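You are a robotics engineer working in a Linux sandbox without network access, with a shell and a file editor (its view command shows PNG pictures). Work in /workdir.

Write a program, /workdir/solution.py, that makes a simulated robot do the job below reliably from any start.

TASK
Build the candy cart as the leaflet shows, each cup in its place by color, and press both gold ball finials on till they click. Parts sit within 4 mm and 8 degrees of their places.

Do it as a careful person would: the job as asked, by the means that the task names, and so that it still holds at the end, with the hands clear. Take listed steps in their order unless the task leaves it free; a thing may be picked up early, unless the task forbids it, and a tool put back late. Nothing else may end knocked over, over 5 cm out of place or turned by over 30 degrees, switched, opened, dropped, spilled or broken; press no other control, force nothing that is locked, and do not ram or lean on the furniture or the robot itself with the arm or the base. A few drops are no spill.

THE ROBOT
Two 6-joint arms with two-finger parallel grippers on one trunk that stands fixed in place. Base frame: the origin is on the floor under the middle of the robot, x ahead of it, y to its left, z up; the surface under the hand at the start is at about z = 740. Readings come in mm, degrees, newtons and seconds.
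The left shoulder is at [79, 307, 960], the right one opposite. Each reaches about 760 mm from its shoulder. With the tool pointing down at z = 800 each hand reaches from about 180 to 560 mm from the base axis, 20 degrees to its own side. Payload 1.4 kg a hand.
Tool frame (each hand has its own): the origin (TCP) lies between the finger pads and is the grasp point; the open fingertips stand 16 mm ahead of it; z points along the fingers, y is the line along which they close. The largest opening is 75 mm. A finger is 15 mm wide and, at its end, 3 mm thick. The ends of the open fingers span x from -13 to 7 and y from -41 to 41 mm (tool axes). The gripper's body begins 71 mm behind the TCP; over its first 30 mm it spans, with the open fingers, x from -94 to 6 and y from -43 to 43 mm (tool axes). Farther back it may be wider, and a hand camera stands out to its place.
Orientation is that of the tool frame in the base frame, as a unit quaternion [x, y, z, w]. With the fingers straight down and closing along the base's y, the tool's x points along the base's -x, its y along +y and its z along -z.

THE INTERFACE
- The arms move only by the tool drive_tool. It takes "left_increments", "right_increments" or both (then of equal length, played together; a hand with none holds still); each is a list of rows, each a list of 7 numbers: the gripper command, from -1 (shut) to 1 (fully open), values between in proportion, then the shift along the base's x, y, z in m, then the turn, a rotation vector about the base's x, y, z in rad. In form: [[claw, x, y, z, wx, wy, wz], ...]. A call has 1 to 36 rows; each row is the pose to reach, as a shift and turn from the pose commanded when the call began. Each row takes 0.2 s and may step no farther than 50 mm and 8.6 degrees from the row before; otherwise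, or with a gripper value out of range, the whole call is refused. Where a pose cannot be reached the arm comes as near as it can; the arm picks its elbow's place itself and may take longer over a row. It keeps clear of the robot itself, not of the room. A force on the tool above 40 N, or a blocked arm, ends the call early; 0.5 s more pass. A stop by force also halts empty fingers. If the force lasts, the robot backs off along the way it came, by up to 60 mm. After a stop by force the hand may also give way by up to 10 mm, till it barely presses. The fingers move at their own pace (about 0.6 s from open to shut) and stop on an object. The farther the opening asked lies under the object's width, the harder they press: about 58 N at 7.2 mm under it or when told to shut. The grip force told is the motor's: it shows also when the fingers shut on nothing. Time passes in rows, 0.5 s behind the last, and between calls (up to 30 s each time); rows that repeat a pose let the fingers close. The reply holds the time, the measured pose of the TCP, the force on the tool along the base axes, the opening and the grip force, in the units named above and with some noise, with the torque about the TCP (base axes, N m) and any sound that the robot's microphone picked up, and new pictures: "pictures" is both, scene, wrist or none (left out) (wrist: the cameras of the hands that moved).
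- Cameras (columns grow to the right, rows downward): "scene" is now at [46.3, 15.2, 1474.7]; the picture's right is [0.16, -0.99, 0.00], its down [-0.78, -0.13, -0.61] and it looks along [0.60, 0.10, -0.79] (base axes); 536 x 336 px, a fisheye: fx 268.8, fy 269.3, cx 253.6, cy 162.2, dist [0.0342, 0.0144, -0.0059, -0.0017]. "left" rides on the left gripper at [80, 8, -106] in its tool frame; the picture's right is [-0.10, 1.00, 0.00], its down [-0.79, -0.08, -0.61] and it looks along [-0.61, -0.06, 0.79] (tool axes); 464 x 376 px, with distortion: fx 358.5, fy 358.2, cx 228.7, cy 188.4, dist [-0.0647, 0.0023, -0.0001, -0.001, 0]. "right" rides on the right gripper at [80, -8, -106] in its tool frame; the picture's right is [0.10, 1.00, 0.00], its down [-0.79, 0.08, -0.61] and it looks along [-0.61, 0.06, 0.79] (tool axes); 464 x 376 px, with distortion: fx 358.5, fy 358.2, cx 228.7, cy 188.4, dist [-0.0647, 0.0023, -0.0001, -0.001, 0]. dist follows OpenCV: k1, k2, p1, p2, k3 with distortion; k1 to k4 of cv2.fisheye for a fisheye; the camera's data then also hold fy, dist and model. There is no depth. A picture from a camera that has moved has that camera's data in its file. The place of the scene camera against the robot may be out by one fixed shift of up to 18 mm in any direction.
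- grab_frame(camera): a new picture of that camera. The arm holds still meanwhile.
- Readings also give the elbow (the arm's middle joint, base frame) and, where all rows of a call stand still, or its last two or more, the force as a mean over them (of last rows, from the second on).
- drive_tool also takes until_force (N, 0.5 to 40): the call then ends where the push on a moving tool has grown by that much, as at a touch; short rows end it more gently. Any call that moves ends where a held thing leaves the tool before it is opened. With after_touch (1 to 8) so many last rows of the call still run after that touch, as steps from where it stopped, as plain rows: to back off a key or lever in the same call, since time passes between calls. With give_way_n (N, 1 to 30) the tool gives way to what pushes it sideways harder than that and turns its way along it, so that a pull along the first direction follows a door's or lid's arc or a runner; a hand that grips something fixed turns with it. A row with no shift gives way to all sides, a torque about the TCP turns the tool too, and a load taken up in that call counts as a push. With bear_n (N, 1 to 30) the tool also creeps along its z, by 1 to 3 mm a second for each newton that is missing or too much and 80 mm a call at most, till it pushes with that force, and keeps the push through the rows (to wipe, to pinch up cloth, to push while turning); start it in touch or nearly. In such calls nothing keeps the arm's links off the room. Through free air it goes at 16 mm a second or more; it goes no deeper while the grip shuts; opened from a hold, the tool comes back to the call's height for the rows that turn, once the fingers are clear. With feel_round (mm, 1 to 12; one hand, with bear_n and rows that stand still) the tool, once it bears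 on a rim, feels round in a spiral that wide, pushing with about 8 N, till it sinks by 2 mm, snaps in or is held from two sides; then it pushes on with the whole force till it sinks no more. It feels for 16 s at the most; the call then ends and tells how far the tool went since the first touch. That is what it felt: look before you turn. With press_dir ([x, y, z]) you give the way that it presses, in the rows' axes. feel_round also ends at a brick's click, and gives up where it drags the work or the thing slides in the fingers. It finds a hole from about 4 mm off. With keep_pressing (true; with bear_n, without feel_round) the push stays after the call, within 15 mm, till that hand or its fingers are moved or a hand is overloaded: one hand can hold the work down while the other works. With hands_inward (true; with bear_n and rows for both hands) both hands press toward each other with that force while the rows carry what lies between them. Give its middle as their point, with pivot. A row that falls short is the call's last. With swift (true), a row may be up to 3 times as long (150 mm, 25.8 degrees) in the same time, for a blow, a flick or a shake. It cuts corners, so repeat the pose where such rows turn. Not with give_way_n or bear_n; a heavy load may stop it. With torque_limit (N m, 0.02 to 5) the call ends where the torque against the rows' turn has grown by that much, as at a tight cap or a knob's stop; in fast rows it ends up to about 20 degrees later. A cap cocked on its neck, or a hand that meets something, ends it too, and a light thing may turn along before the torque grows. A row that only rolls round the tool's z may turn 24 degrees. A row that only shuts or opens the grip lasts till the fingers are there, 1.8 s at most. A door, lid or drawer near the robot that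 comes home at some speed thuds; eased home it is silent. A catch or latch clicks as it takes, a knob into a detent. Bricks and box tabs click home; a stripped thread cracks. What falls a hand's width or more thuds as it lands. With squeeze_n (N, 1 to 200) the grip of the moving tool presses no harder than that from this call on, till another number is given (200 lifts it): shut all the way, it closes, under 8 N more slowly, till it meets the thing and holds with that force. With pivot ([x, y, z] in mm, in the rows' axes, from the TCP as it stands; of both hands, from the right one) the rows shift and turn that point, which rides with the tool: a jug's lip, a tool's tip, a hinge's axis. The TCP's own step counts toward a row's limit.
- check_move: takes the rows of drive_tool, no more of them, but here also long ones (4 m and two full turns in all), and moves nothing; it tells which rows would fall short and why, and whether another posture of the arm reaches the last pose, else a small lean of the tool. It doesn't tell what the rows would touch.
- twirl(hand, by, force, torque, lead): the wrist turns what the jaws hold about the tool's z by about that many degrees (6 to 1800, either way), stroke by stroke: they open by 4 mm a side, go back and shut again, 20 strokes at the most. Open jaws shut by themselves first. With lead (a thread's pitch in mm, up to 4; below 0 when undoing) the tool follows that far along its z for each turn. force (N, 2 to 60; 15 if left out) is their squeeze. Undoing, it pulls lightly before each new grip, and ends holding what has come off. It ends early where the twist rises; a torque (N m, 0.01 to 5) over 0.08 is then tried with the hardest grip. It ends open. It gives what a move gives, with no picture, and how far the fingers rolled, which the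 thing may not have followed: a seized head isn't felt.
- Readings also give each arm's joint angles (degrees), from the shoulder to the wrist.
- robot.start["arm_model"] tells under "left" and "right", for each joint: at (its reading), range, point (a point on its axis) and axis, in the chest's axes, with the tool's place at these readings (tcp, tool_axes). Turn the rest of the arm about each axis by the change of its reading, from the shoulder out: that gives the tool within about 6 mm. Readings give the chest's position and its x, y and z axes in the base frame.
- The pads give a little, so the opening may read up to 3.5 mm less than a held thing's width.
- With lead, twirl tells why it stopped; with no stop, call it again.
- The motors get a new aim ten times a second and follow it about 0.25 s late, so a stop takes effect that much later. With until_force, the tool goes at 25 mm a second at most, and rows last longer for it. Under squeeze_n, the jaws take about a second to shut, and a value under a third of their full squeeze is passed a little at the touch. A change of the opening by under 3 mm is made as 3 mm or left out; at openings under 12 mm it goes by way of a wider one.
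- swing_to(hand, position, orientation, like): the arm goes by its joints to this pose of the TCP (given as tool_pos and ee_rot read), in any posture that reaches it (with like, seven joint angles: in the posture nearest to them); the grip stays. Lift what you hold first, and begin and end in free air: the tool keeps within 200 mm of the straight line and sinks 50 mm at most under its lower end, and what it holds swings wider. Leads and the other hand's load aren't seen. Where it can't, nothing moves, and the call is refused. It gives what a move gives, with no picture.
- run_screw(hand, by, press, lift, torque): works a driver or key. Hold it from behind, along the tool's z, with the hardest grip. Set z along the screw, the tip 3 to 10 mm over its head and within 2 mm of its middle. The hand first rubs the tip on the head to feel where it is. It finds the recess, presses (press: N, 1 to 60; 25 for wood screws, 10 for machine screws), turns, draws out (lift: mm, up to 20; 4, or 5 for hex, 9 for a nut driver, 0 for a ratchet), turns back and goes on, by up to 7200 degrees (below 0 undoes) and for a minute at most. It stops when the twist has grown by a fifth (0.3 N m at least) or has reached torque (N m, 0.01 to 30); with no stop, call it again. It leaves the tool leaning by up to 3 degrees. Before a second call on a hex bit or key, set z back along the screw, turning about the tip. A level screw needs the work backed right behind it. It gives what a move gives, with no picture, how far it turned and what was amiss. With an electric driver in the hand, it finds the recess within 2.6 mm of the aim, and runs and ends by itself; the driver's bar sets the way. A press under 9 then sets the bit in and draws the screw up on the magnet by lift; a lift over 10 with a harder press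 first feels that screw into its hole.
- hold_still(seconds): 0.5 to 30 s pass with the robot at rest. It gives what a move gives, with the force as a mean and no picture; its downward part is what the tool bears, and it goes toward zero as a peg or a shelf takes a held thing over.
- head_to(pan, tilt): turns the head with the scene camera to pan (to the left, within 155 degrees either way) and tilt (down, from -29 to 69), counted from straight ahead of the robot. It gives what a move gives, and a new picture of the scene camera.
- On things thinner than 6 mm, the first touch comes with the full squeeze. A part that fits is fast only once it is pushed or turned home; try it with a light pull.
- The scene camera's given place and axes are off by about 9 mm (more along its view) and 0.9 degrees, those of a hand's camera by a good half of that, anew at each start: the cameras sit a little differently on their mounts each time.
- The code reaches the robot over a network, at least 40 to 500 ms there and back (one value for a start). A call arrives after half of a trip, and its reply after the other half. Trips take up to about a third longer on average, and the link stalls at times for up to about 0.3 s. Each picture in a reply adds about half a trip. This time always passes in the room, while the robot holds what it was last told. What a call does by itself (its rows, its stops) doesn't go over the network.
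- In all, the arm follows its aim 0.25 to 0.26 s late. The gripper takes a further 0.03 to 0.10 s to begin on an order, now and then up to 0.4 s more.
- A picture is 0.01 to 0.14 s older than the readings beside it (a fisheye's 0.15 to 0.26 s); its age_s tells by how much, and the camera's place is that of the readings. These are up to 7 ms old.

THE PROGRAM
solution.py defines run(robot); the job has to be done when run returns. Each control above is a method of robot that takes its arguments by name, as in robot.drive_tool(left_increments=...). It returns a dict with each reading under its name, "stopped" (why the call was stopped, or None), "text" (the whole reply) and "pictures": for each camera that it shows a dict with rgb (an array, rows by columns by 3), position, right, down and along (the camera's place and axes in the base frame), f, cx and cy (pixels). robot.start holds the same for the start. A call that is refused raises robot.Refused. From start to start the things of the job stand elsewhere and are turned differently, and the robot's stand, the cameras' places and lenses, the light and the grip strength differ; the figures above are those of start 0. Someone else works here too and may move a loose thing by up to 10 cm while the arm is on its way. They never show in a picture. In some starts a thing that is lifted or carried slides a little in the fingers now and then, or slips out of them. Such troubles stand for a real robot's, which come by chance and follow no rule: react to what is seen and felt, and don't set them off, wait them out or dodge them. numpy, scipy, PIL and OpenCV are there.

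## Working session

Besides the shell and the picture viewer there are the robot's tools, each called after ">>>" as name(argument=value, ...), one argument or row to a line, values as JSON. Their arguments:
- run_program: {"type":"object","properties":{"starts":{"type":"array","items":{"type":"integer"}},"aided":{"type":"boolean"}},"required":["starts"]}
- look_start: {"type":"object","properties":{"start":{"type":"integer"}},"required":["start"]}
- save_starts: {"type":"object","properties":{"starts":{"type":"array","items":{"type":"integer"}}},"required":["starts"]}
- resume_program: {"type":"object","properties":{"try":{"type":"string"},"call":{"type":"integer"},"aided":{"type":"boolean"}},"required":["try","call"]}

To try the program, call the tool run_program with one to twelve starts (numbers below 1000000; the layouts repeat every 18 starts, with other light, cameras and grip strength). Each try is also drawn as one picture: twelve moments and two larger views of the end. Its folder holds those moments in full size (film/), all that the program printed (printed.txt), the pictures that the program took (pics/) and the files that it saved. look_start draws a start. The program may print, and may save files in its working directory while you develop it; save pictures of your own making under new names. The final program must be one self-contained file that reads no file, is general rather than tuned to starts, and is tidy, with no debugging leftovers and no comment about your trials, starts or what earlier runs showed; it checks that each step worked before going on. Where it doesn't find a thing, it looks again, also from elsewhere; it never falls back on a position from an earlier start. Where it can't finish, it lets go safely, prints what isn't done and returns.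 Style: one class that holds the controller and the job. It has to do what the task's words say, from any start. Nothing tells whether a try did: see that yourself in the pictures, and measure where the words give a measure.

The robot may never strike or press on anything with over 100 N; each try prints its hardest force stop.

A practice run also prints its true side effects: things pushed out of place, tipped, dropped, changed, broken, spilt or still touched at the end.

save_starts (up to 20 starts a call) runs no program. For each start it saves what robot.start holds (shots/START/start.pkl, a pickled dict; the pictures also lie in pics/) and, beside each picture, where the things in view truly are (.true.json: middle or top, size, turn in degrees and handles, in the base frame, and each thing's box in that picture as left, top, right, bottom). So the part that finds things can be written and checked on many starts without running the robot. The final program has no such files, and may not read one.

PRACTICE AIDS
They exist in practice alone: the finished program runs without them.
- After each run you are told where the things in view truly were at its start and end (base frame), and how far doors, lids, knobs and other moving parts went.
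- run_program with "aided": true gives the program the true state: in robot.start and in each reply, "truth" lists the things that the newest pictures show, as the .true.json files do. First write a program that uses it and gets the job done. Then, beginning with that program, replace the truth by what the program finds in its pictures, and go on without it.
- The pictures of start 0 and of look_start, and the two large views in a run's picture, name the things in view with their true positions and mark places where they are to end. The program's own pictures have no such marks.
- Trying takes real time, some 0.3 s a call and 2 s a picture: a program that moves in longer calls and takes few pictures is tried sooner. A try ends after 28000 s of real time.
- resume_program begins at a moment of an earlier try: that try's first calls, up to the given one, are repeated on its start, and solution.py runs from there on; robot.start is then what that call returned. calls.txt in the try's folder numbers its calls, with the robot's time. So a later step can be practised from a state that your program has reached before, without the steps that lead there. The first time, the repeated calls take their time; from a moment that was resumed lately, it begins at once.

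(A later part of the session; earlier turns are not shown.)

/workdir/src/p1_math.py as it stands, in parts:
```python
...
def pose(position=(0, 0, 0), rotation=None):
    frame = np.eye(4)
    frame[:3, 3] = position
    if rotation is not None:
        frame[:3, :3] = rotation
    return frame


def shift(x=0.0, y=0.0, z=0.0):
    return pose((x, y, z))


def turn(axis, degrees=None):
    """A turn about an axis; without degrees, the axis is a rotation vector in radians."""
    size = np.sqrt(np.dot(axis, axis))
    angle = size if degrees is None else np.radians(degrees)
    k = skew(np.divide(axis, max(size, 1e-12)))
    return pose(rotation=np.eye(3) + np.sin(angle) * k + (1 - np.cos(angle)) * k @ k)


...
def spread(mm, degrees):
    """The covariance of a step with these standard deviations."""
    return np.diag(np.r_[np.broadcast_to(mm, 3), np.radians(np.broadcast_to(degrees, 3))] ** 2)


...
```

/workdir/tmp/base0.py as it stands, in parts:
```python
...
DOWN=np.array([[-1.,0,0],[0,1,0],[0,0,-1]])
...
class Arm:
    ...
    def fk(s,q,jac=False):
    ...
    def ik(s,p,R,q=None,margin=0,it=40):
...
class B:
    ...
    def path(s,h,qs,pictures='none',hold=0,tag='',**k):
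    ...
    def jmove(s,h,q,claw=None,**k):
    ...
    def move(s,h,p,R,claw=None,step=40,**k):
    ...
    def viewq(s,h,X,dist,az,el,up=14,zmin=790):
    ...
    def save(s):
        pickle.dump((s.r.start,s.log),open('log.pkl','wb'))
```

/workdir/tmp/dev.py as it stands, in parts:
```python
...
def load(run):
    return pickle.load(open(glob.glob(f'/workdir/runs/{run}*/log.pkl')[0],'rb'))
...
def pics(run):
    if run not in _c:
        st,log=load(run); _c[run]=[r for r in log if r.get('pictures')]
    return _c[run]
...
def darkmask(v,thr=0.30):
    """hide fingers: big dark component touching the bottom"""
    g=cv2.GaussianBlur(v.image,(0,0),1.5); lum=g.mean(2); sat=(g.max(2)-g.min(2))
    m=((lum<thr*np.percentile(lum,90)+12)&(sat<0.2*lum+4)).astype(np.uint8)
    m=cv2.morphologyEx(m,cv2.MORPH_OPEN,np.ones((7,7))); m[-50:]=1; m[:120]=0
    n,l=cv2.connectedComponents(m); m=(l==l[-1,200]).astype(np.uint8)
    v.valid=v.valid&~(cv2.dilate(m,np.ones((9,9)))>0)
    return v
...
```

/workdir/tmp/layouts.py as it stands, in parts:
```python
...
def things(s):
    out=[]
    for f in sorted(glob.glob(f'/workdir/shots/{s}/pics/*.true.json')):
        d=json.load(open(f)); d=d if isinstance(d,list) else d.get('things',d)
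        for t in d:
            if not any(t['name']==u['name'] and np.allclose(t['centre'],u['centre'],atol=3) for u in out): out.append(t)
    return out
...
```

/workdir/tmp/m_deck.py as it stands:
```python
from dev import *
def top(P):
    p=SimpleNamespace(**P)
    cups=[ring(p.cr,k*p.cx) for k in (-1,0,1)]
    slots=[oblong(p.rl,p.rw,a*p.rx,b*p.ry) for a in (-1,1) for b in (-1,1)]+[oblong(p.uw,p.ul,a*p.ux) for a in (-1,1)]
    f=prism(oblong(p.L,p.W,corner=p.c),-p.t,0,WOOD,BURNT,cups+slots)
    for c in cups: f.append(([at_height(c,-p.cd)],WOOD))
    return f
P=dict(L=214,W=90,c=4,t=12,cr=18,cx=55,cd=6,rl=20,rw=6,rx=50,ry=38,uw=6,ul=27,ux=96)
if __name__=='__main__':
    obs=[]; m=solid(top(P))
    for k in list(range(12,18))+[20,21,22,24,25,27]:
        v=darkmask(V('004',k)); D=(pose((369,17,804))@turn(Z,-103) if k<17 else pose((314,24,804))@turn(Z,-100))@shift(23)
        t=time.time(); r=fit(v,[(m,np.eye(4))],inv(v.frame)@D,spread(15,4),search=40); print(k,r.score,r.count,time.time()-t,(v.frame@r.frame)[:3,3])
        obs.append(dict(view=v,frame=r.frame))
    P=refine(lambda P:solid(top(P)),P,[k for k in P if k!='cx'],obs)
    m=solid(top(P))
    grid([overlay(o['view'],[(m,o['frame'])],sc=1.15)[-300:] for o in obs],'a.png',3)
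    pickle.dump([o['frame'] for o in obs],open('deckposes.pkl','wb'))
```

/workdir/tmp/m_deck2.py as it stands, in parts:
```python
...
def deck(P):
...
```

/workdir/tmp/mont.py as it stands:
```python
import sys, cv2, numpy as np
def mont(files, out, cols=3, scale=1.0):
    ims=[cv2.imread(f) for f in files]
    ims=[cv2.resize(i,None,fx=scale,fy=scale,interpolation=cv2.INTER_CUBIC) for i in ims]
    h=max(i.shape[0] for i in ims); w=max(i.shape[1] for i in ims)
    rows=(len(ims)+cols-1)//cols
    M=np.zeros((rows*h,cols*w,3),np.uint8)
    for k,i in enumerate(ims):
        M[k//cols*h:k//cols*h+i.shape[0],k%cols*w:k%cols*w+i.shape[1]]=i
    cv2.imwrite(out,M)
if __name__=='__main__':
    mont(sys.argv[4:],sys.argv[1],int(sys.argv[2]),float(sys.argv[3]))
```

View /workdir/tmp/a.png

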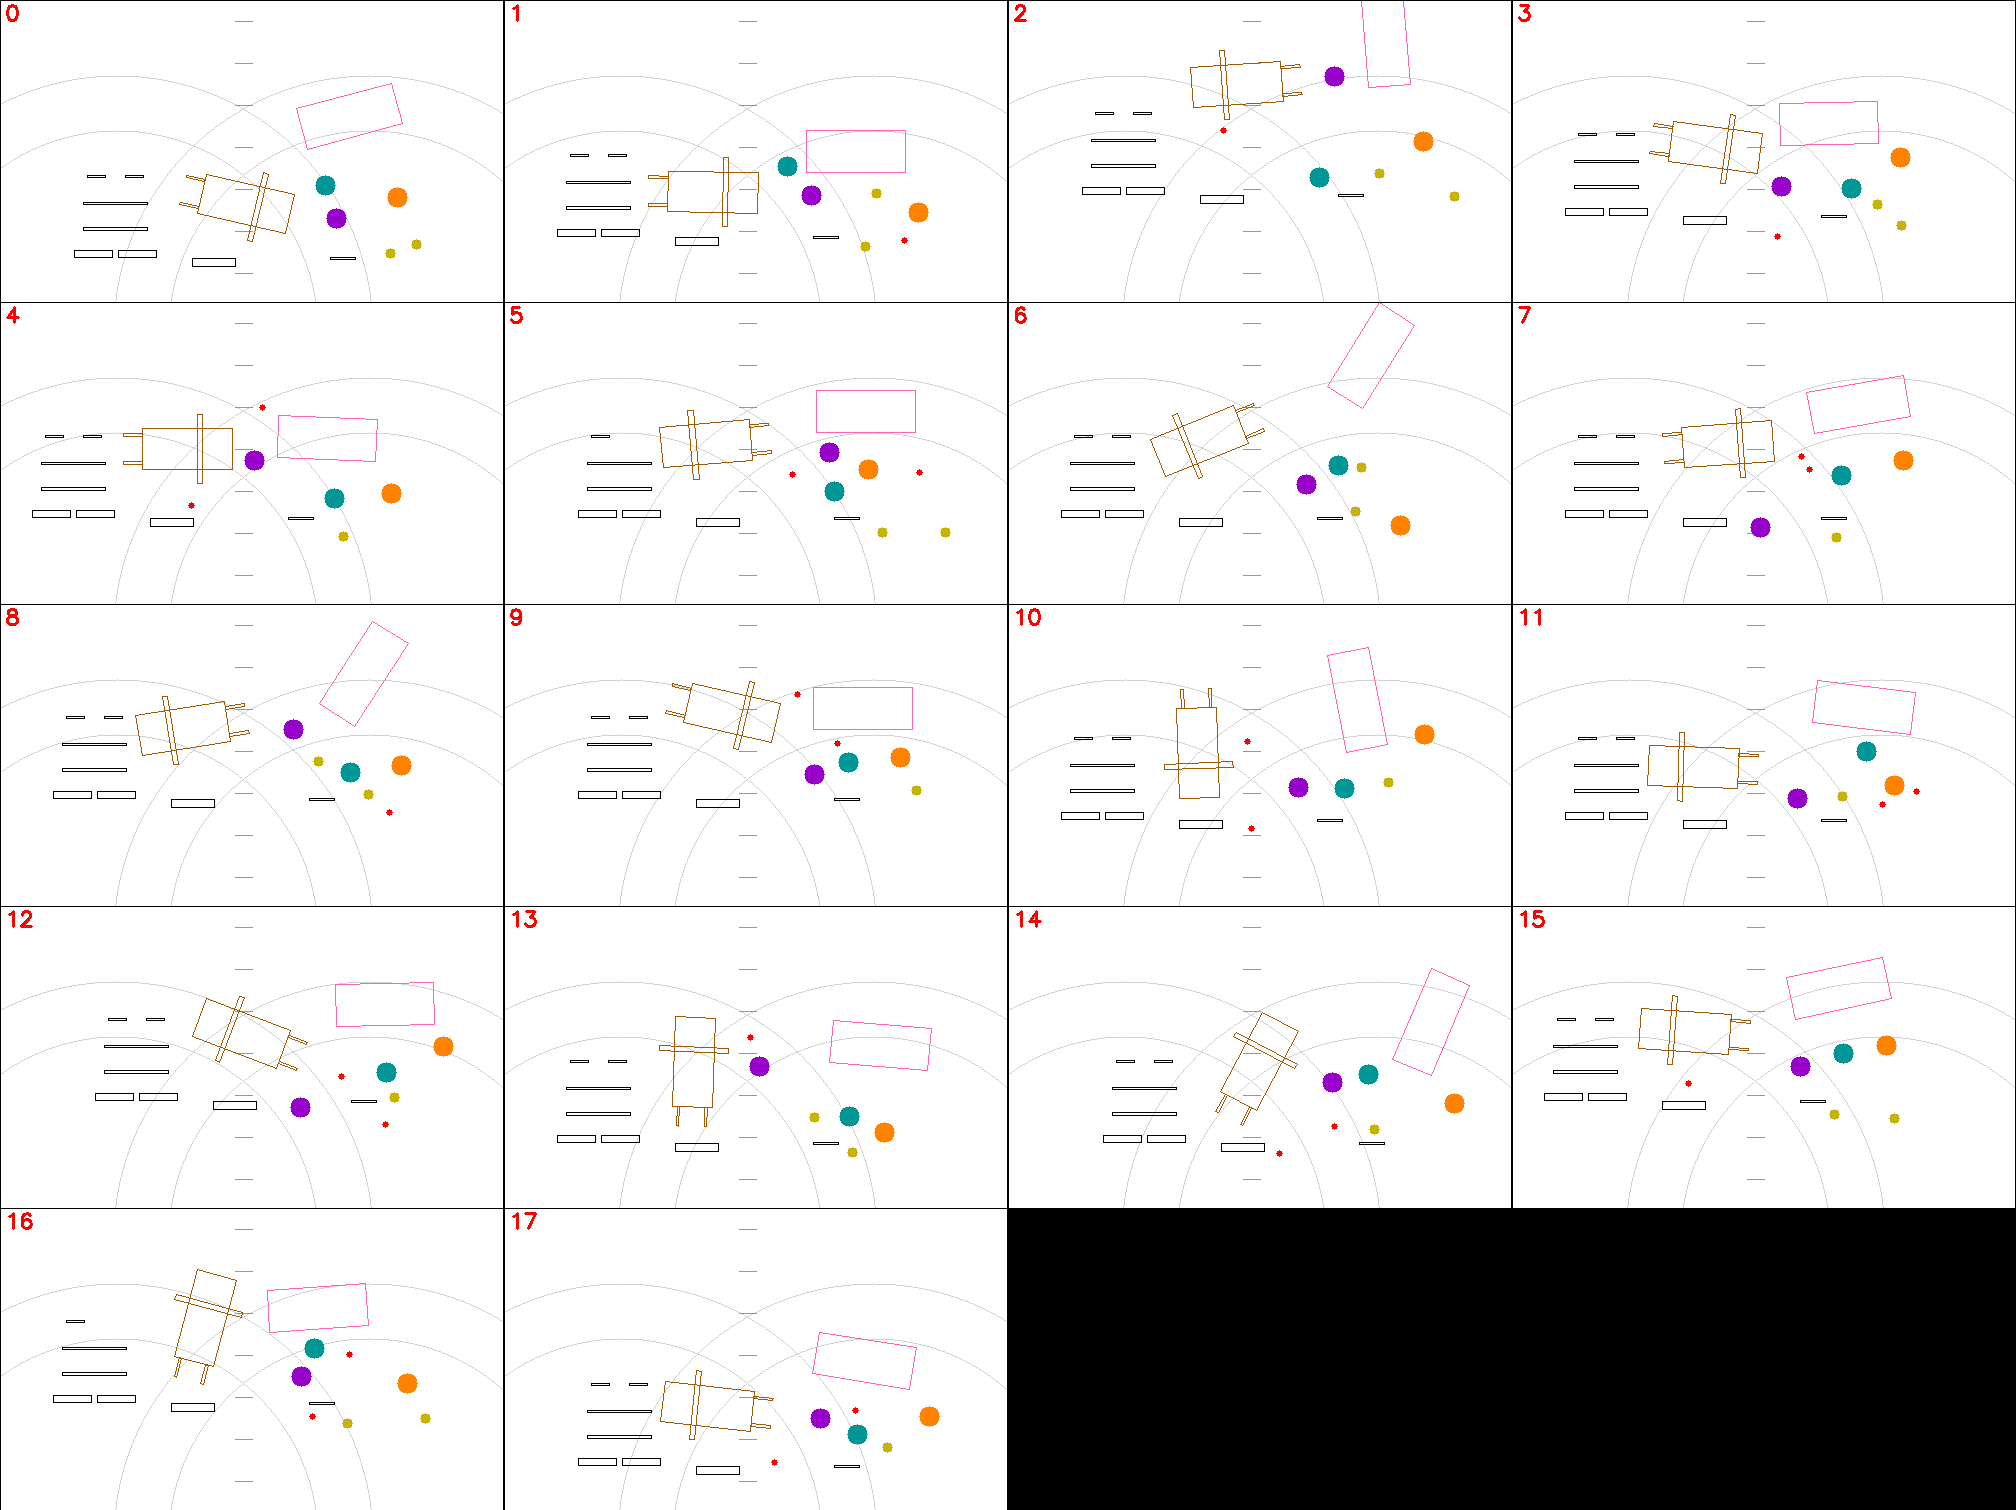

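```bash
cd /workdir && python3 tmp/mont.py tmp/a.png 4 0.95 $(for s in $(seq 0 17); do echo shots/$s/pics/000_scene.png; done)
```

```text
(no output)
```

View /workdir/tmp/a.png

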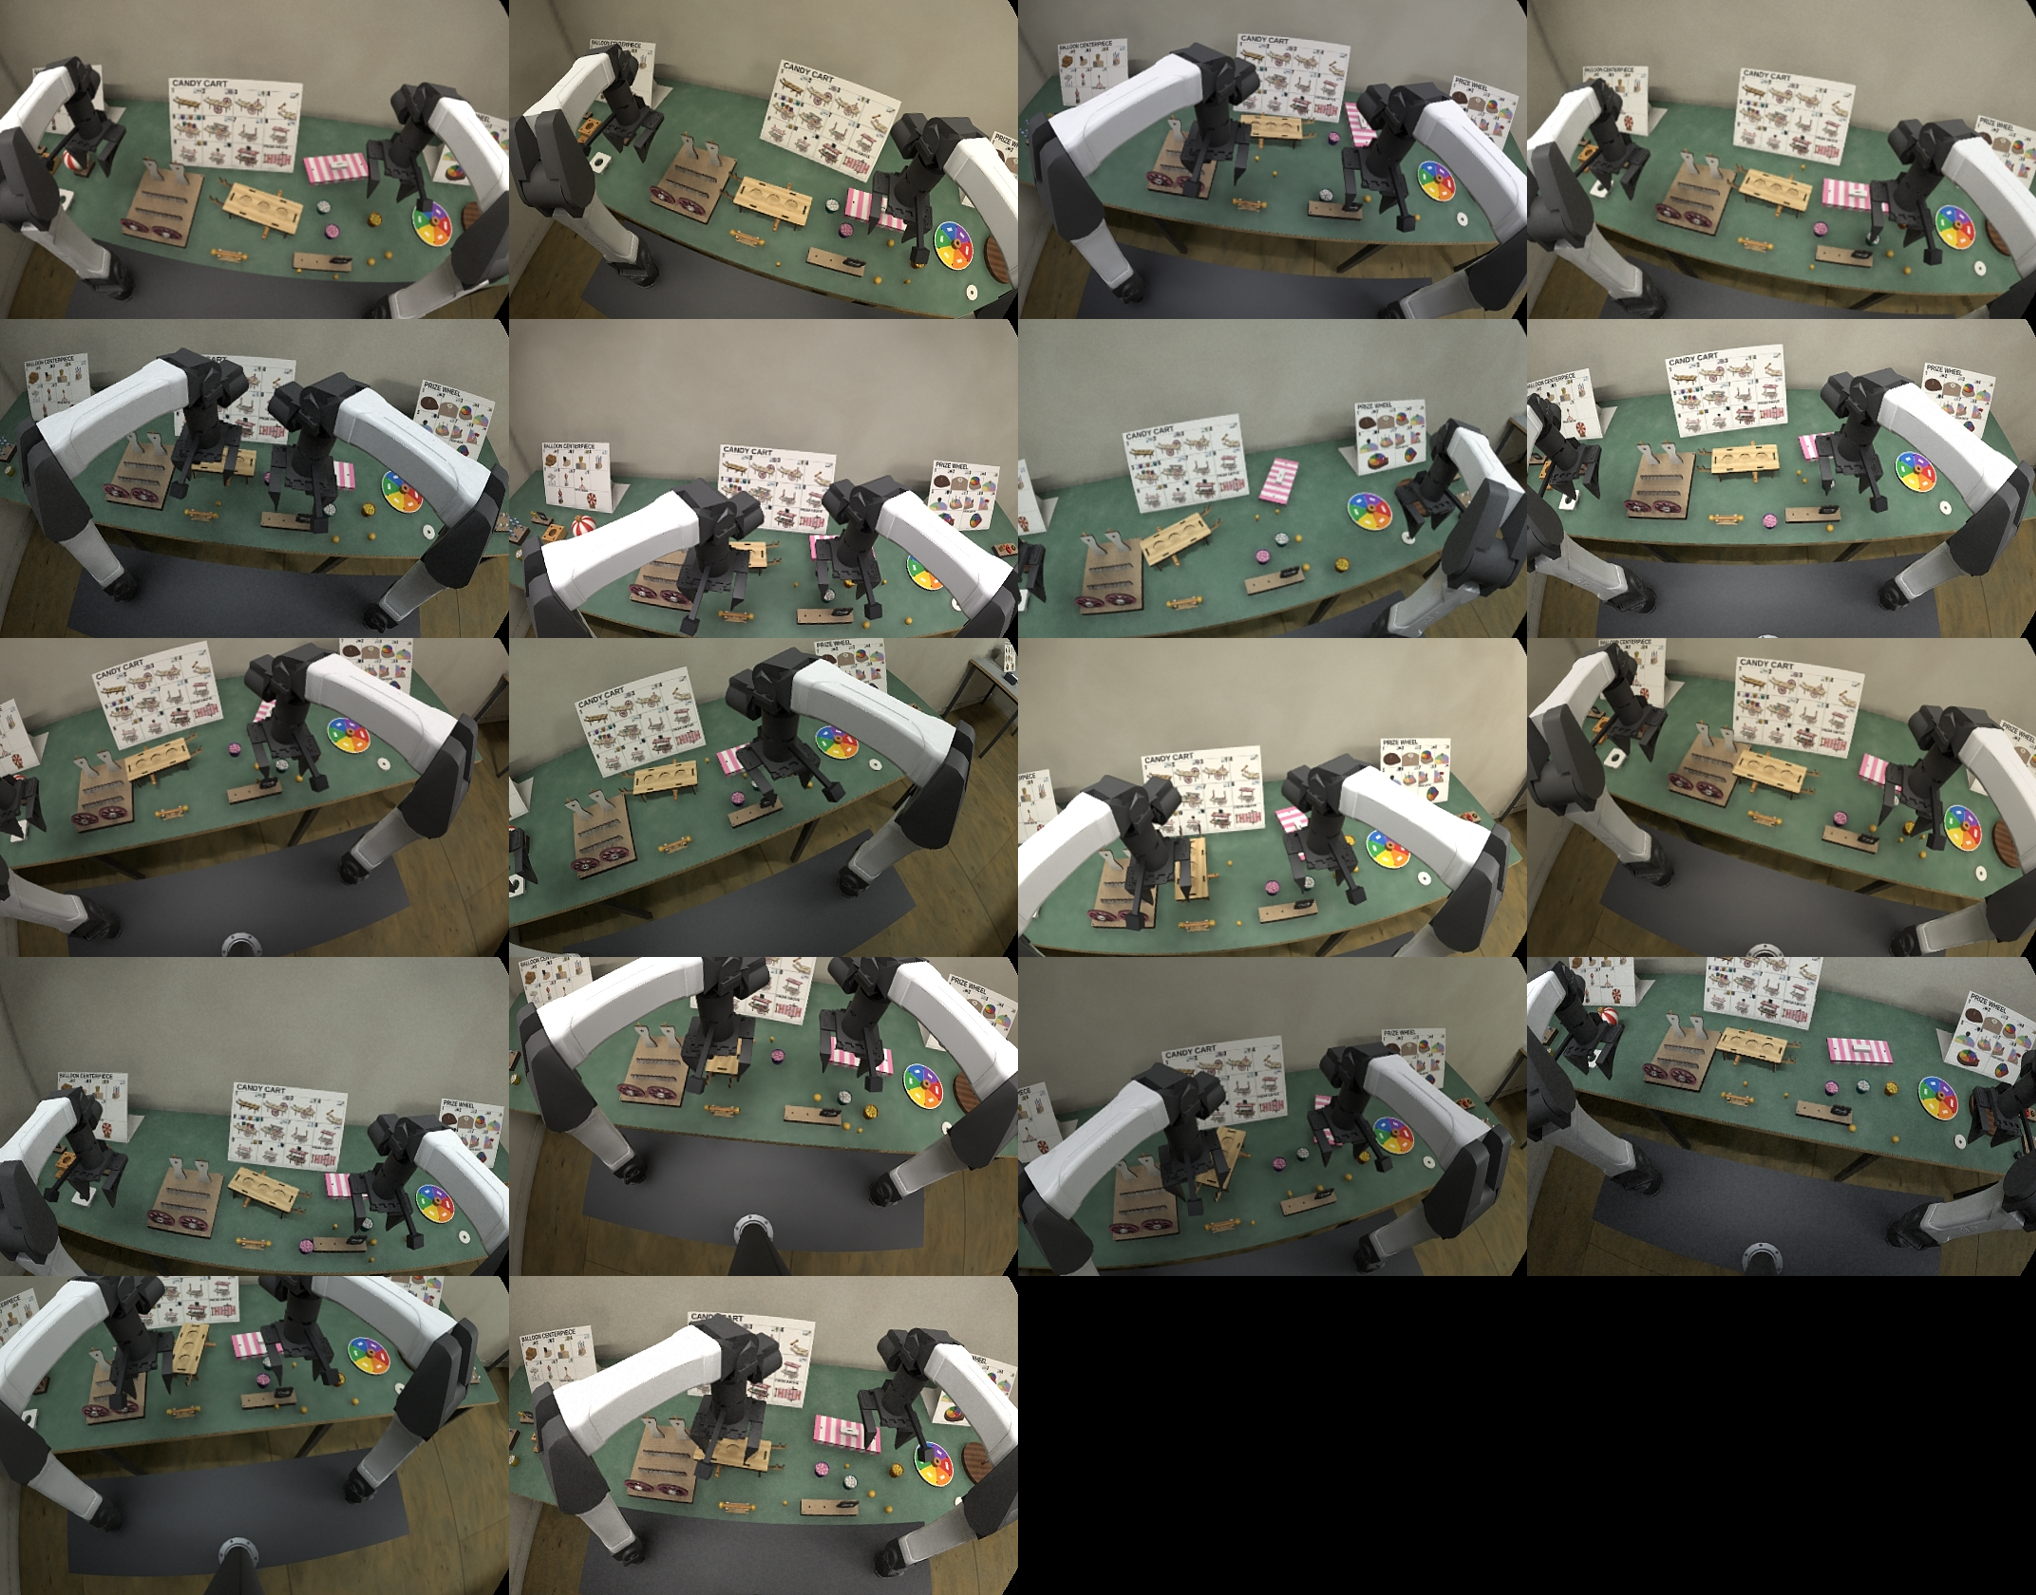

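```bash
cd /workdir/tmp && python3 - <<'E'
from dev import *
st,log=load('008')
r=log[5]
print({k:v for k,v in r.items() if k not in('pictures','truth','text','qcmd')})
print(r['text'])
p=st['pictures']['left']; print({k:v for k,v in p.items() if k!='rgb'})
print(st['arm_model']['left'])
print([k for k in st])
from layouts import things
for s in (1,3): print([(t['name'],t['centre'],t['yaw']) for t in things(s) if 'deck' in t['name'] or 'canopy' in t['name']])
E
```

```text
{'stopped': None, 't': 134.8, 'left_tool_pos': [468.9, 598.7, 821.8], 'left_ee_rot': [-0.035, 0.997, 0.06, 0.021], 'left_ft_force': [-3.0, -0.9, -1.0], 'left_mean force': [-0.86, -0.35, -0.09], 'left_wrist_torque': [0.01, -0.01, 0.01], 'left_width': 75.0, 'left_grip_force': 0.1, 'left_joint angles': [-32.2, 70.8, 0.0, 29.4, 74.3, 94.8, -28.4], 'left_elbow': [287.9, 444.0, 1046.7], 'right_tool_pos': [300.9, -301.1, 1000.6], 'right_ee_rot': [0.0, 0.992, -0.003, 0.128], 'right_ft_force': [0.3, -0.2, -0.5], 'right_mean force': [-0.03, -0.08, 0.47], 'right_wrist_torque': [0.02, 0.03, -0.03], 'right_width': 75.0, 'right_grip_force': 0.1, 'right_joint angles': [0.0, -10.5, 0.0, 108.7, 67.2, 90.3, 0.0], 'right_elbow': [31.9, -300.0, 1220.0], "left joints allow a turn about the tool's z of": [90.0, -20.0], 'chest position': [0.0, -0.0, 959.9], 'chest axes': [[1.0, 0.0, 0.0], [0.0, 1.0, -0.0001], [0.0, 0.0001, 1.0]], 'head pan, tilt': [50.0, 54.9], 'tag': 'flat'}
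t: 134.8
left_tool_pos: [468.9, 598.7, 821.8]
left_ee_rot: [-0.035, 0.997, 0.06, 0.021]
left_ft_force: [-3.0, -0.9, -1.0]
left_mean force: [-0.86, -0.35, -0.09]
left_wrist_torque: [0.01, -0.01, 0.01]
left_width: 75.0
left_grip_force: 0.1
left_joint angles: [-32.2, 70.8, 0.0, 29.4, 74.3, 94.8, -28.4]
left_elbow: [287.9, 444.0, 1046.7]
right_tool_pos: [300.9, -301.1, 1000.6]
right_ee_rot: [0.0, 0.992, -0.003, 0.128]
right_ft_force: [0.3, -0.2, -0.5]
right_mean force: [-0.03, -0.08, 0.47]
right_wrist_torque: [0.02, 0.03, -0.03]
right_width: 75.0
right_grip_force: 0.1
right_joint angles: [0.0, -10.5, 0.0, 108.7, 67.2, 90.3, 0.0]
right_elbow: [31.9, -300.0, 1220.0]
left joints allow a turn about the tool's z of: [90.0, -20.0]
chest position: [0.0, -0.0, 959.9]
chest axes: [[1.0, 0.0, 0.0], [0.0, 1.0, -0.0001], [0.0, 0.0001, 1.0]]
head pan, tilt: [50.0, 54.9]Traceback (most recent call last):
  File "<stdin>", line 6, in <module>
KeyError: 'left'
```

```bash
cd /workdir/tmp && python3 - <<'E'
from dev import *
st=pickle.load(open('../shots/1/start.pkl','rb'))
p=st['pictures']['left']; print({k:v for k,v in p.items() if k!='rgb'})
print(st['arm_model']['left'])
print([k for k in st])
from layouts import things
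for s in (1,3): print([(t['name'],t['centre'],t['yaw']) for t in things(s) if 'deck' in t['name'] or 'canopy' in t['name']])
E
```

```text
{'position': array([ 208.3,  429.4, 1110.4]), 'right': array([0.09, 1.  , 0.01]), 'down': array([ 0.79, -0.08,  0.61]), 'along': array([ 0.61, -0.05, -0.79]), 'f': 358.5, 'cx': 228.7, 'cy': 188.4, 'fy': 358.2, 'dist': array([-0.06,  0.  , -0.  , -0.  ,  0.  ]), 'model': 'radial', 'age_s': 0.035}
{'at': [-23.95, 5.85, 0.0, 93.04, 80.99, 90.68, -23.62], 'range': [[-148.0, 173.0], [-88.0, 118.0], [0.0, 0.0], [2.0, 175.0], [-88.0, 88.0], [2.0, 178.0], [-118.0, 118.0]], 'point': [[60.0, 300.0, -40.9], [78.3, 308.1, 0.0], [78.3, 308.1, 0.0], [102.9, 319.0, 262.6], [332.6, 421.1, 284.0], [368.8, 437.2, 210.1], [332.6, 421.6, 174.7]], 'axis': [[0.0, 0.0, -1.0], [-0.406, 0.9139, 0.0], [0.0, 0.0, 0.0], [-0.406, 0.9139, 0.0], [-0.406, 0.9139, 0.0], [0.9139, 0.406, 0.002], [0.0029, -0.0116, 0.9999]], 'slides': [False, False, False, False, False, False, False], 'tcp': [288.2, 422.8, 43.9], 'tool_axes': [[-1.0, -0.0058, 0.0029], [-0.0058, 0.9999, 0.0116], [-0.0029, 0.0116, -0.9999]]}
['stopped', 'text', 't', 'left_tool_pos', 'left_ee_rot', 'left_ft_force', 'left_wrist_torque', 'left_width', 'left_grip_force', 'left_joint angles', 'left_elbow', 'right_tool_pos', 'right_ee_rot', 'right_ft_force', 'right_wrist_torque', 'right_width', 'right_grip_force', 'right_joint angles', 'right_elbow', 'chest position', 'chest axes', 'head pan, tilt', 'pictures', 'arm_model']
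[('plywood cart deck', [393.0, 106.0, 784.0], -91.0), ('striped canopy', [489.0, -258.0, 759.0], -90.0)]
[('plywood cart deck', [502.0, 118.0, 784.0], -98.0), ('striped canopy', [556.0, -175.0, 759.0], 91.0)]
```

```bash
cd /workdir && cp tmp/base0.py solution.py && cat >> solution.py <<'E'
def run(robot):
    b=B(robot); rng=np.random.default_rng(0)
    park={'left':[250,480,1000],'right':[250,-480,1000]}
    for h in park: b.move(h,park[h],DOWN)
    X=np.array([393,83,800.])
    for h,azr in (('left',(-100,40)),('right',(-30,110))):
        a=b.arm[h]; n=0; views=[]
        while len(views)<28:
            q=b.viewq(h,X+rng.uniform(-30,30,3)*[1,1,0],rng.uniform(210,330),rng.uniform(*azr),rng.uniform(30,88),up=13,zmin=865)
            if q is None: continue
            p,R,_,P=a.fk(q,True); c=p+R@b.cam[h][0]; body=p+R@[-94,0,-80]
            if max(p[0],c[0],body[0])>500 or min(p[0],c[0],body[0])<190 or c[2]<915: continue
            views.append(q)
        q=b.q[h]
        while views:
            k=int(np.argmin([np.linalg.norm(v-q) for v in views])); q=views.pop(k)
            q0=b.q[h]; mid=(q0+q)/2; p,R=a.fk(mid); mid=a.ik(p+[0,0,max(0,930-p[2])],R,mid,margin=1)[0]
            b.jmove(h,mid); b.jmove(h,q,pictures='wrist',hold=3,tag='cal')
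        q=b.viewq(h,X,260,-25 if h=='left' else 35,60,up=13,zmin=880)
        b.jmove(h,q,pictures='wrist',hold=3,tag='home')
        for j in range(6):
            for s in (1,-1):
                d=np.zeros(6); d[j]=s*(4 if j<3 else 8)
                b.jmove(h,q+d,hold=2); b.jmove(h,q,pictures='wrist',hold=3,tag=f'back{j}{s}')
        if h=='left':
            for j in range(6):
                d=np.zeros(6); d[j]=0.25 if j<3 else 0.5
                for k in list(range(1,9))+list(range(7,-9,-1))+[0]:
                    b.path(h,[q+k*d],tag=f'step{j}')
        b.move(h,a.fk(q)[0]+[0,0,60],a.fk(q)[1]); b.move(h,park[h],DOWN)
    b.save()
E
```

```text
(no output)
```

>>> run_program(
  starts=[1],
)

```text
start 1: the program crashed; ended at 335 s after 317 calls; force stops 0; side effects: none; picture: runs/009_start1/film.png
truly, at the start (base frame, mm): plywood cart deck middle [393.0, 106.0, 784.0], turned -91.0 degrees; pink cart wheel middle [295.0, 407.0, 791.0], turned -90.0 degrees; white scalloped rail middle [355.0, 355.0, 765.0], turned -90.0 degrees; white cart upright middle [480.0, 400.0, 817.0], turned -90.0 degrees; pink cart wheel middle [295.0, 303.0, 791.0], turned -90.0 degrees; gold axle pin middle [277.0, -374.0, 754.0], turned -107.0 degrees; white scalloped rail middle [415.0, 355.0, 765.0], turned -90.0 degrees; white cart upright middle [480.0, 310.0, 817.0], turned -90.0 degrees; teal candy cup middle [454.0, -96.0, 757.0], turned 171.0 degrees; orange candy cup middle [345.0, -407.0, 757.0], turned -4.0 degrees; purple candy cup middle [385.0, -152.0, 757.0], turned 66.0 degrees; striped canopy middle [489.0, -258.0, 759.0], turned -90.0 degrees; candy chalkboard middle [285.0, -187.0, 784.0], turned -90.0 degrees; cart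 handle middle [275.0, 120.0, 761.0], turned 0.0 degrees; gold ball finial middle [264.0, -280.0, 751.0], turned 135.0 degrees; gold ball finial middle [390.0, -308.0, 751.0], turned 133.0 degrees
truly, at the end (base frame, mm): plywood cart deck middle [393.0, 106.0, 784.0], turned -91.0 degrees; pink cart wheel middle [295.0, 407.0, 791.0], turned -90.0 degrees; white scalloped rail middle [355.0, 355.0, 765.0], turned -90.0 degrees; white cart upright middle [480.0, 400.0, 817.0], turned -90.0 degrees; pink cart wheel middle [295.0, 303.0, 791.0], turned -90.0 degrees; white scalloped rail middle [415.0, 355.0, 765.0], turned -90.0 degrees; white cart upright middle [480.0, 310.0, 817.0], turned -90.0 degrees; teal candy cup middle [454.0, -96.0, 757.0], turned 171.0 degrees; orange candy cup middle [345.0, -407.0, 757.0], turned -4.0 degrees; purple candy cup middle [385.0, -152.0, 757.0], turned 66.0 degrees; striped canopy middle [489.0, -258.0, 759.0], turned -90.0 degrees; candy chalkboard middle [285.0, -187.0, 784.0], turned -90.0 degrees; cart handle middle [275.0, 120.0, 761.0], turned 0.0 degrees; gold ball finial middle [264.0, -280.0, 751.0], turned 135.0 degrees; leaflet middle [719.0, -11.0, 873.0], turned -99.0 degrees; white balloon collar middle [330.0, 745.0, 749.0], turned -90.0 degrees
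IK err 2.0180657197915237 [362.22307681  53.91685745 986.43050839]
IK err 21.54401371323692 [362.22307681  53.91685745 986.43050839]
Traceback (most recent call last):
  File "solution.py", line 152, in run
    b.move(h,a.fk(q)[0]+[0,0,60],a.fk(q)[1]); b.move(h,park[h],DOWN)
    ~~~~~~^^^^^^^^^^^^^^^^^^^^^^^^^^^^^^^^^^
  File "solution.py", line 93, in move
    return s.path(h,qs,**k)
           ~~~~~~^^^^^^^^^^
  File "solution.py", line 69, in path
    s.last=s.r.drive_tool(**{h+'_increments':s.rows(h,part)},pictures=pictures if i+36>=len(qs) else 'none',**k)
           ~~~~~~~~~~~~~~^^^^^^^^^^^^^^^^^^^^^^^^^^^^^^^^^^^^^^^^^^^^^^^^^^^^^^^^^^^^^^^^^^^^^^^^^^^^^^^^^^^^^^^
Refused: row 2 steps farther than a row can; nothing moved
```

```bash
cd /workdir && python3 - <<'E'
s=open('solution.py').read()
s=s.replace("b.move(h,a.fk(q)[0]+[0,0,60],a.fk(q)[1]); b.move(h,park[h],DOWN)","b.save(); b.jmove(h,a.ik(np.array([280,150 if h=='left' else -150,1000.]),DOWN)[0]); b.move(h,park[h],DOWN)")
open('solution.py','w').write(s)
E
```

```text
(no output)
```

>>> run_program(
  starts=[1],
)

```text
start 1: the program ran to its end; ended at 338 s after 318 calls; force stops 0; side effects: none; picture: runs/010_start1/film.png
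truly, at the start (base frame, mm): plywood cart deck middle [393.0, 106.0, 784.0], turned -91.0 degrees; pink cart wheel middle [295.0, 407.0, 791.0], turned -90.0 degrees; white scalloped rail middle [355.0, 355.0, 765.0], turned -90.0 degrees; white cart upright middle [480.0, 400.0, 817.0], turned -90.0 degrees; pink cart wheel middle [295.0, 303.0, 791.0], turned -90.0 degrees; gold axle pin middle [277.0, -374.0, 754.0], turned -107.0 degrees; white scalloped rail middle [415.0, 355.0, 765.0], turned -90.0 degrees; white cart upright middle [480.0, 310.0, 817.0], turned -90.0 degrees; teal candy cup middle [454.0, -96.0, 757.0], turned 171.0 degrees; orange candy cup middle [345.0, -407.0, 757.0], turned -4.0 degrees; purple candy cup middle [385.0, -152.0, 757.0], turned 66.0 degrees; striped canopy middle [489.0, -258.0, 759.0], turned -90.0 degrees; candy chalkboard middle [285.0, -187.0, 784.0], turned -90.0 degrees; cart handle middle [275.0, 120.0, 761.0], turned 0.0 degrees; gold ball finial middle [264.0, -280.0, 751.0], turned 135.0 degrees; gold ball finial middle [390.0, -308.0, 751.0], turned 133.0 degrees
truly, at the end (base frame, mm): plywood cart deck middle [393.0, 106.0, 784.0], turned -91.0 degrees; pink cart wheel middle [295.0, 407.0, 791.0], turned -90.0 degrees; white scalloped rail middle [355.0, 355.0, 765.0], turned -90.0 degrees; white cart upright middle [480.0, 400.0, 817.0], turned -90.0 degrees; pink cart wheel middle [295.0, 303.0, 791.0], turned -90.0 degrees; gold axle pin middle [277.0, -374.0, 754.0], turned -107.0 degrees; white scalloped rail middle [415.0, 355.0, 765.0], turned -90.0 degrees; white cart upright middle [480.0, 310.0, 817.0], turned -90.0 degrees; teal candy cup middle [454.0, -96.0, 757.0], turned 171.0 degrees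; orange candy cup middle [345.0, -407.0, 757.0], turned -4.0 degrees; purple candy cup middle [385.0, -152.0, 757.0], turned 66.0 degrees; striped canopy middle [489.0, -258.0, 759.0], turned -90.0 degrees; candy chalkboard middle [285.0, -187.0, 784.0], turned -90.0 degrees; cart handle middle [275.0, 120.0, 761.0], turned 0.0 degrees; gold ball finial middle [264.0, -280.0, 751.0], turned 135.0 degrees; gold ball finial middle [390.0, -308.0, 751.0], turned 133.0 degrees
```

```bash
cd /workdir/tmp && python3 - <<'E'
from dev import *
st,log=load('010')
J=[0,1,3,4,5,6]
for j in range(6):
    L=[r for r in log if r['tag']==f'step{j}']
    print('joint',j)
    q0=L[-1]['qcmd']['left'][j]
    print(' cmd',' '.join(f"{r['qcmd']['left'][j]-q0:5.2f}" for r in L))
    print(' got',' '.join(f"{r['left_joint angles'][J[j]]-q0:5.2f}" for r in L))
for h in('left','right'):
  E=np.array([np.array(r[h+'_joint angles'])[J]-r['qcmd'][h] for r in log if r.get('pictures') and h in r['pictures']])
  print(E[:12]); print(np.percentile(E,[5,25,50,75,95],axis=0))
E
```

```text
joint 0
 cmd  0.25  0.50  0.75  1.00  1.25  1.50  1.75  2.00  1.75  1.50  1.25  1.00  0.75  0.50  0.25  0.00 -0.25 -0.50 -0.75 -1.00 -1.25 -1.50 -1.75 -2.00  0.00
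 got  0.12  0.32  0.62  0.82  1.02  1.22  1.62  1.72  1.72  1.62  1.52  1.32  1.12  0.82  0.42  0.42  0.02 -0.08 -0.58 -0.78 -0.98 -1.18 -1.38 -1.58 -0.08
joint 1
 cmd  0.25  0.50  0.75  1.00  1.25  1.50  1.75  2.00  1.75  1.50  1.25  1.00  0.75  0.50  0.25  0.00 -0.25 -0.50 -0.75 -1.00 -1.25 -1.50 -1.75 -2.00  0.00
 got -0.17 -0.17 -0.07  0.33  0.43  0.93  0.93  1.43  1.43  1.43  1.43  1.43  1.33  1.43  0.93  0.93  0.43  0.33 -0.17 -0.17 -0.57 -0.67 -1.07 -1.17 -0.77
joint 2
 cmd  0.25  0.50  0.75  1.00  1.25  1.50  1.75  2.00  1.75  1.50  1.25  1.00  0.75  0.50  0.25  0.00 -0.25 -0.50 -0.75 -1.00 -1.25 -1.50 -1.75 -2.00  0.00
 got  0.08  0.38  0.68  1.08  1.18  1.18  1.78  1.68  1.68  1.68  1.68  1.48  1.38  0.98  0.68  0.28 -0.02  0.08 -0.02 -0.42 -0.72 -0.92 -1.32 -1.42 -0.22
joint 3
 cmd  0.50  1.00  1.50  2.00  2.50  3.00  3.50  4.00  3.50  3.00  2.50  2.00  1.50  1.00  0.50  0.00 -0.50 -1.00 -1.50 -2.00 -2.50 -3.00 -3.50 -4.00  0.00
 got  0.09  0.39  0.89  1.29  1.99  2.49  3.09  3.59  3.39  3.39  3.29  2.69  2.29  1.69  1.19  0.59  0.09 -0.41 -0.91 -1.51 -1.81 -2.31 -2.91 -3.31 -0.51
joint 4
 cmd  0.50  1.00  1.50  2.00  2.50  3.00  3.50  4.00  3.50  3.00  2.50  2.00  1.50  1.00  0.50  0.00 -0.50 -1.00 -1.50 -2.00 -2.50 -3.00 -3.50 -4.00  0.00
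 got  0.29  0.29  0.89  1.49  2.09  2.59  3.19  3.19  3.19  3.09  2.79  2.09  2.09  1.39  0.69  0.69 -0.01 -0.61 -1.41 -1.31 -2.01 -2.71 -3.01 -3.71 -0.41
joint 5
 cmd  0.50  1.00  1.50  2.00  2.50  3.00  3.50  4.00  3.50  3.00  2.50  2.00  1.50  1.00  0.50  0.00 -0.50 -1.00 -1.50 -2.00 -2.50 -3.00 -3.50 -4.00  0.00
 got  0.27  0.37  0.97  1.57  2.17  2.77  3.37  3.37  3.37  3.37  2.87  2.27  1.57  1.67  0.97  0.27 -0.03 -0.63 -1.13 -1.83 -1.83 -2.53 -3.23 -3.73 -0.63
[[ 0.1   0.33 -0.27  0.32  0.17  0.03]
 [ 0.05 -0.55  0.93  0.33 -0.1   0.36]
 [ 0.63  0.34 -0.4   0.41  0.96  0.64]
 [-0.33 -0.72  1.13 -0.77 -0.44 -0.39]
 [-0.24 -0.47  0.59 -0.55 -0.48  0.44]
 [-0.23 -0.64  0.42  0.76 -0.71  0.27]
 [-0.05 -0.62 -0.48  0.27 -0.52 -0.56]
 [-0.08  0.66 -0.42 -0.25  0.35 -0.38]
 [ 0.23 -1.01  1.17 -0.69  0.64 -0.3 ]
 [ 0.24  0.75 -0.55 -0.16  0.51 -0.13]
 [-0.14 -1.1  -0.23  0.33 -0.28 -0.44]
 [-0.05 -0.87  0.89  0.25  0.14 -0.68]]
[[-0.24 -1.01 -0.64 -0.69 -0.6  -0.59]
 [-0.14 -0.55 -0.29 -0.16 -0.28 -0.38]
 [-0.05 -0.37 -0.12  0.19  0.17 -0.03]
 [ 0.15  0.48  0.58  0.34  0.39  0.27]
 [ 0.28  0.84  1.17  0.76  0.69  0.55]]
[[-0.19 -0.45  0.21  0.17  0.49  0.35]
 [-0.06 -0.94 -0.33  0.38 -0.24 -0.05]
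 [ 0.38  1.   -0.88  0.5   0.44 -0.28]
 [ 0.01  0.85 -0.04 -0.21  0.25  0.1 ]
 [-0.32 -0.73  0.64  0.41 -0.38 -0.56]
 [-0.33 -0.45 -0.99  0.62 -0.3  -0.3 ]
 [-0.28 -0.65 -0.28  0.03 -0.67 -0.37]
 [ 0.04  0.88 -0.72  0.58 -0.31 -0.26]
 [-0.09  0.63 -0.17 -0.44 -0.55 -0.37]
 [ 0.27  0.96 -0.91  0.97 -0.13  0.28]
 [ 0.07  0.83 -0.63  0.34  0.37  0.65]
 [-0.44 -0.85  0.81 -0.54 -0.53 -0.41]]
[[-0.33 -1.04 -1.13 -1.11 -0.58 -0.53]
 [-0.19 -0.65 -0.33 -0.21 -0.41 -0.26]
 [-0.04  0.32 -0.04  0.11  0.07 -0.03]
 [ 0.12  0.63  0.3   0.41  0.37  0.22]
 [ 0.27  1.    1.98  0.85  0.51  0.4 ]]
```

```bash
cd /workdir/tmp && cat > cal1.py <<'E'
from m_deck2 import *
from kin import Arm,J
from scipy.optimize import least_squares
m=deck(pickle.load(open('P_deck.pkl','rb')))
st,log=load('010'); W=pose((393,106,806))@turn(Z,-91)@shift(23)
out=[]
for k,r in enumerate(pics('010')):
    v=darkmask(V('010',k)); best=None
    for a in (0,-5,5):
        f=fit(v,[(m,np.eye(4))],inv(v.frame)@W@turn(Z,a),spread(15,5),search=40); f=fit(v,[(m,np.eye(4))],f.frame,spread(30,10),search=4)
        if best is None or f.score>best.score: best=f
        if best.score>0.62: break
    out.append(dict(k=k,h=v.cam,tag=r['tag'],T=best.frame,cov=best.cov,score=best.score,n=best.count,cam=v.frame,tool=v.tool,q=np.array(r[v.cam+'_joint angles'])[J],qc=r['qcmd'][v.cam]))
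    print(k,v.cam[0],r['tag'],round(best.score,2),best.count,end=' | ')
pickle.dump(out,open('cal010.pkl','wb'))
E
python3 cal1.py
```

```text
0 l cal 0.81 660 | 1 l cal 0.8 672 | 2 l cal 0.8 590 | 3 l cal 0.85 594 | 4 l cal 0.83 482 | 5 l cal 0.85 514 | 6 l cal 0.81 636 | 7 l cal 0.83 527 | 8 l cal 0.81 637 | 9 l cal 0.83 495 | 10 l cal 0.8 574 | 11 l cal 0.86 538 | 12 l cal 0.84 652 | 13 l cal 0.84 818 | 14 l cal 0.82 1135 | 15 l cal 0.82 981 | 16 l cal 0.8 883 | 17 l cal 0.75 875 | 18 l cal 0.8 706 | 19 l cal 0.78 544 | 20 l cal 0.78 493 | 21 l cal 0.83 908 | 22 l cal 0.79 955 | 23 l cal 0.81 1018 | 24 l cal 0.79 978 | 25 l cal 0.83 734 | 26 l cal 0.79 1121 | 27 l cal 0.81 882 | 28 l home 0.82 950 | 29 l back01 0.82 946 | 30 l back0-1 0.82 937 | 31 l back11 0.81 974 | 32 l back1-1 0.83 926 | 33 l back21 0.82 954 | 34 l back2-1 0.83 899 | 35 l back31 0.82 936 | 36 l back3-1 0.83 920 | 37 l back41 0.83 922 | 38 l back4-1 0.84 917 | 39 l back51 0.83 925 | 40 l back5-1 0.83 918 | 41 r cal 0.81 670 | 42 r cal 0.8 706 | 43 r cal 0.78 685 | 44 r cal 0.81 691 | 45 r cal 0.77 714 | 46 r cal 0.82 697 | 47 r cal 0.83 890 | 48 r cal 0.83 910 | 49 r cal 0.82 823 | 50 r cal 0.79 941 | 51 r cal 0.77 734 | 52 r cal 0.82 845 | 53 r cal 0.8 861 | 54 r cal 0.82 923 | 55 r cal 0.81 1175 | 56 r cal 0.83 948 | 57 r cal 0.78 628 | 58 r cal 0.81 625 | 59 r cal 0.81 520 | 60 r cal 0.82 526 | 61 r cal 0.84 507 | 62 r cal 0.81 641 | 63 r cal 0.8 619 | 64 r cal 0.77 785 | 65 r cal 0.81 581 | 66 r cal 0.81 638 | 67 r cal 0.75 645 | 68 r cal 0.8 678 | 69 r home 0.81 973 | 70 r back01 0.8 977 | 71 r back0-1 0.81 979 | 72 r back11 0.81 992 | 73 r back1-1 0.8 949 | 74 r back21 0.8 960 | 75 r back2-1 0.8 976 | 76 r back31 0.81 961 | 77 r back3-1 0.79 996 | 78 r back41 0.81 974 | 79 r back4-1 0.8 1006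 | 80 r back51 0.8 989 | 81 r back5-1 0.8 975 | 
```

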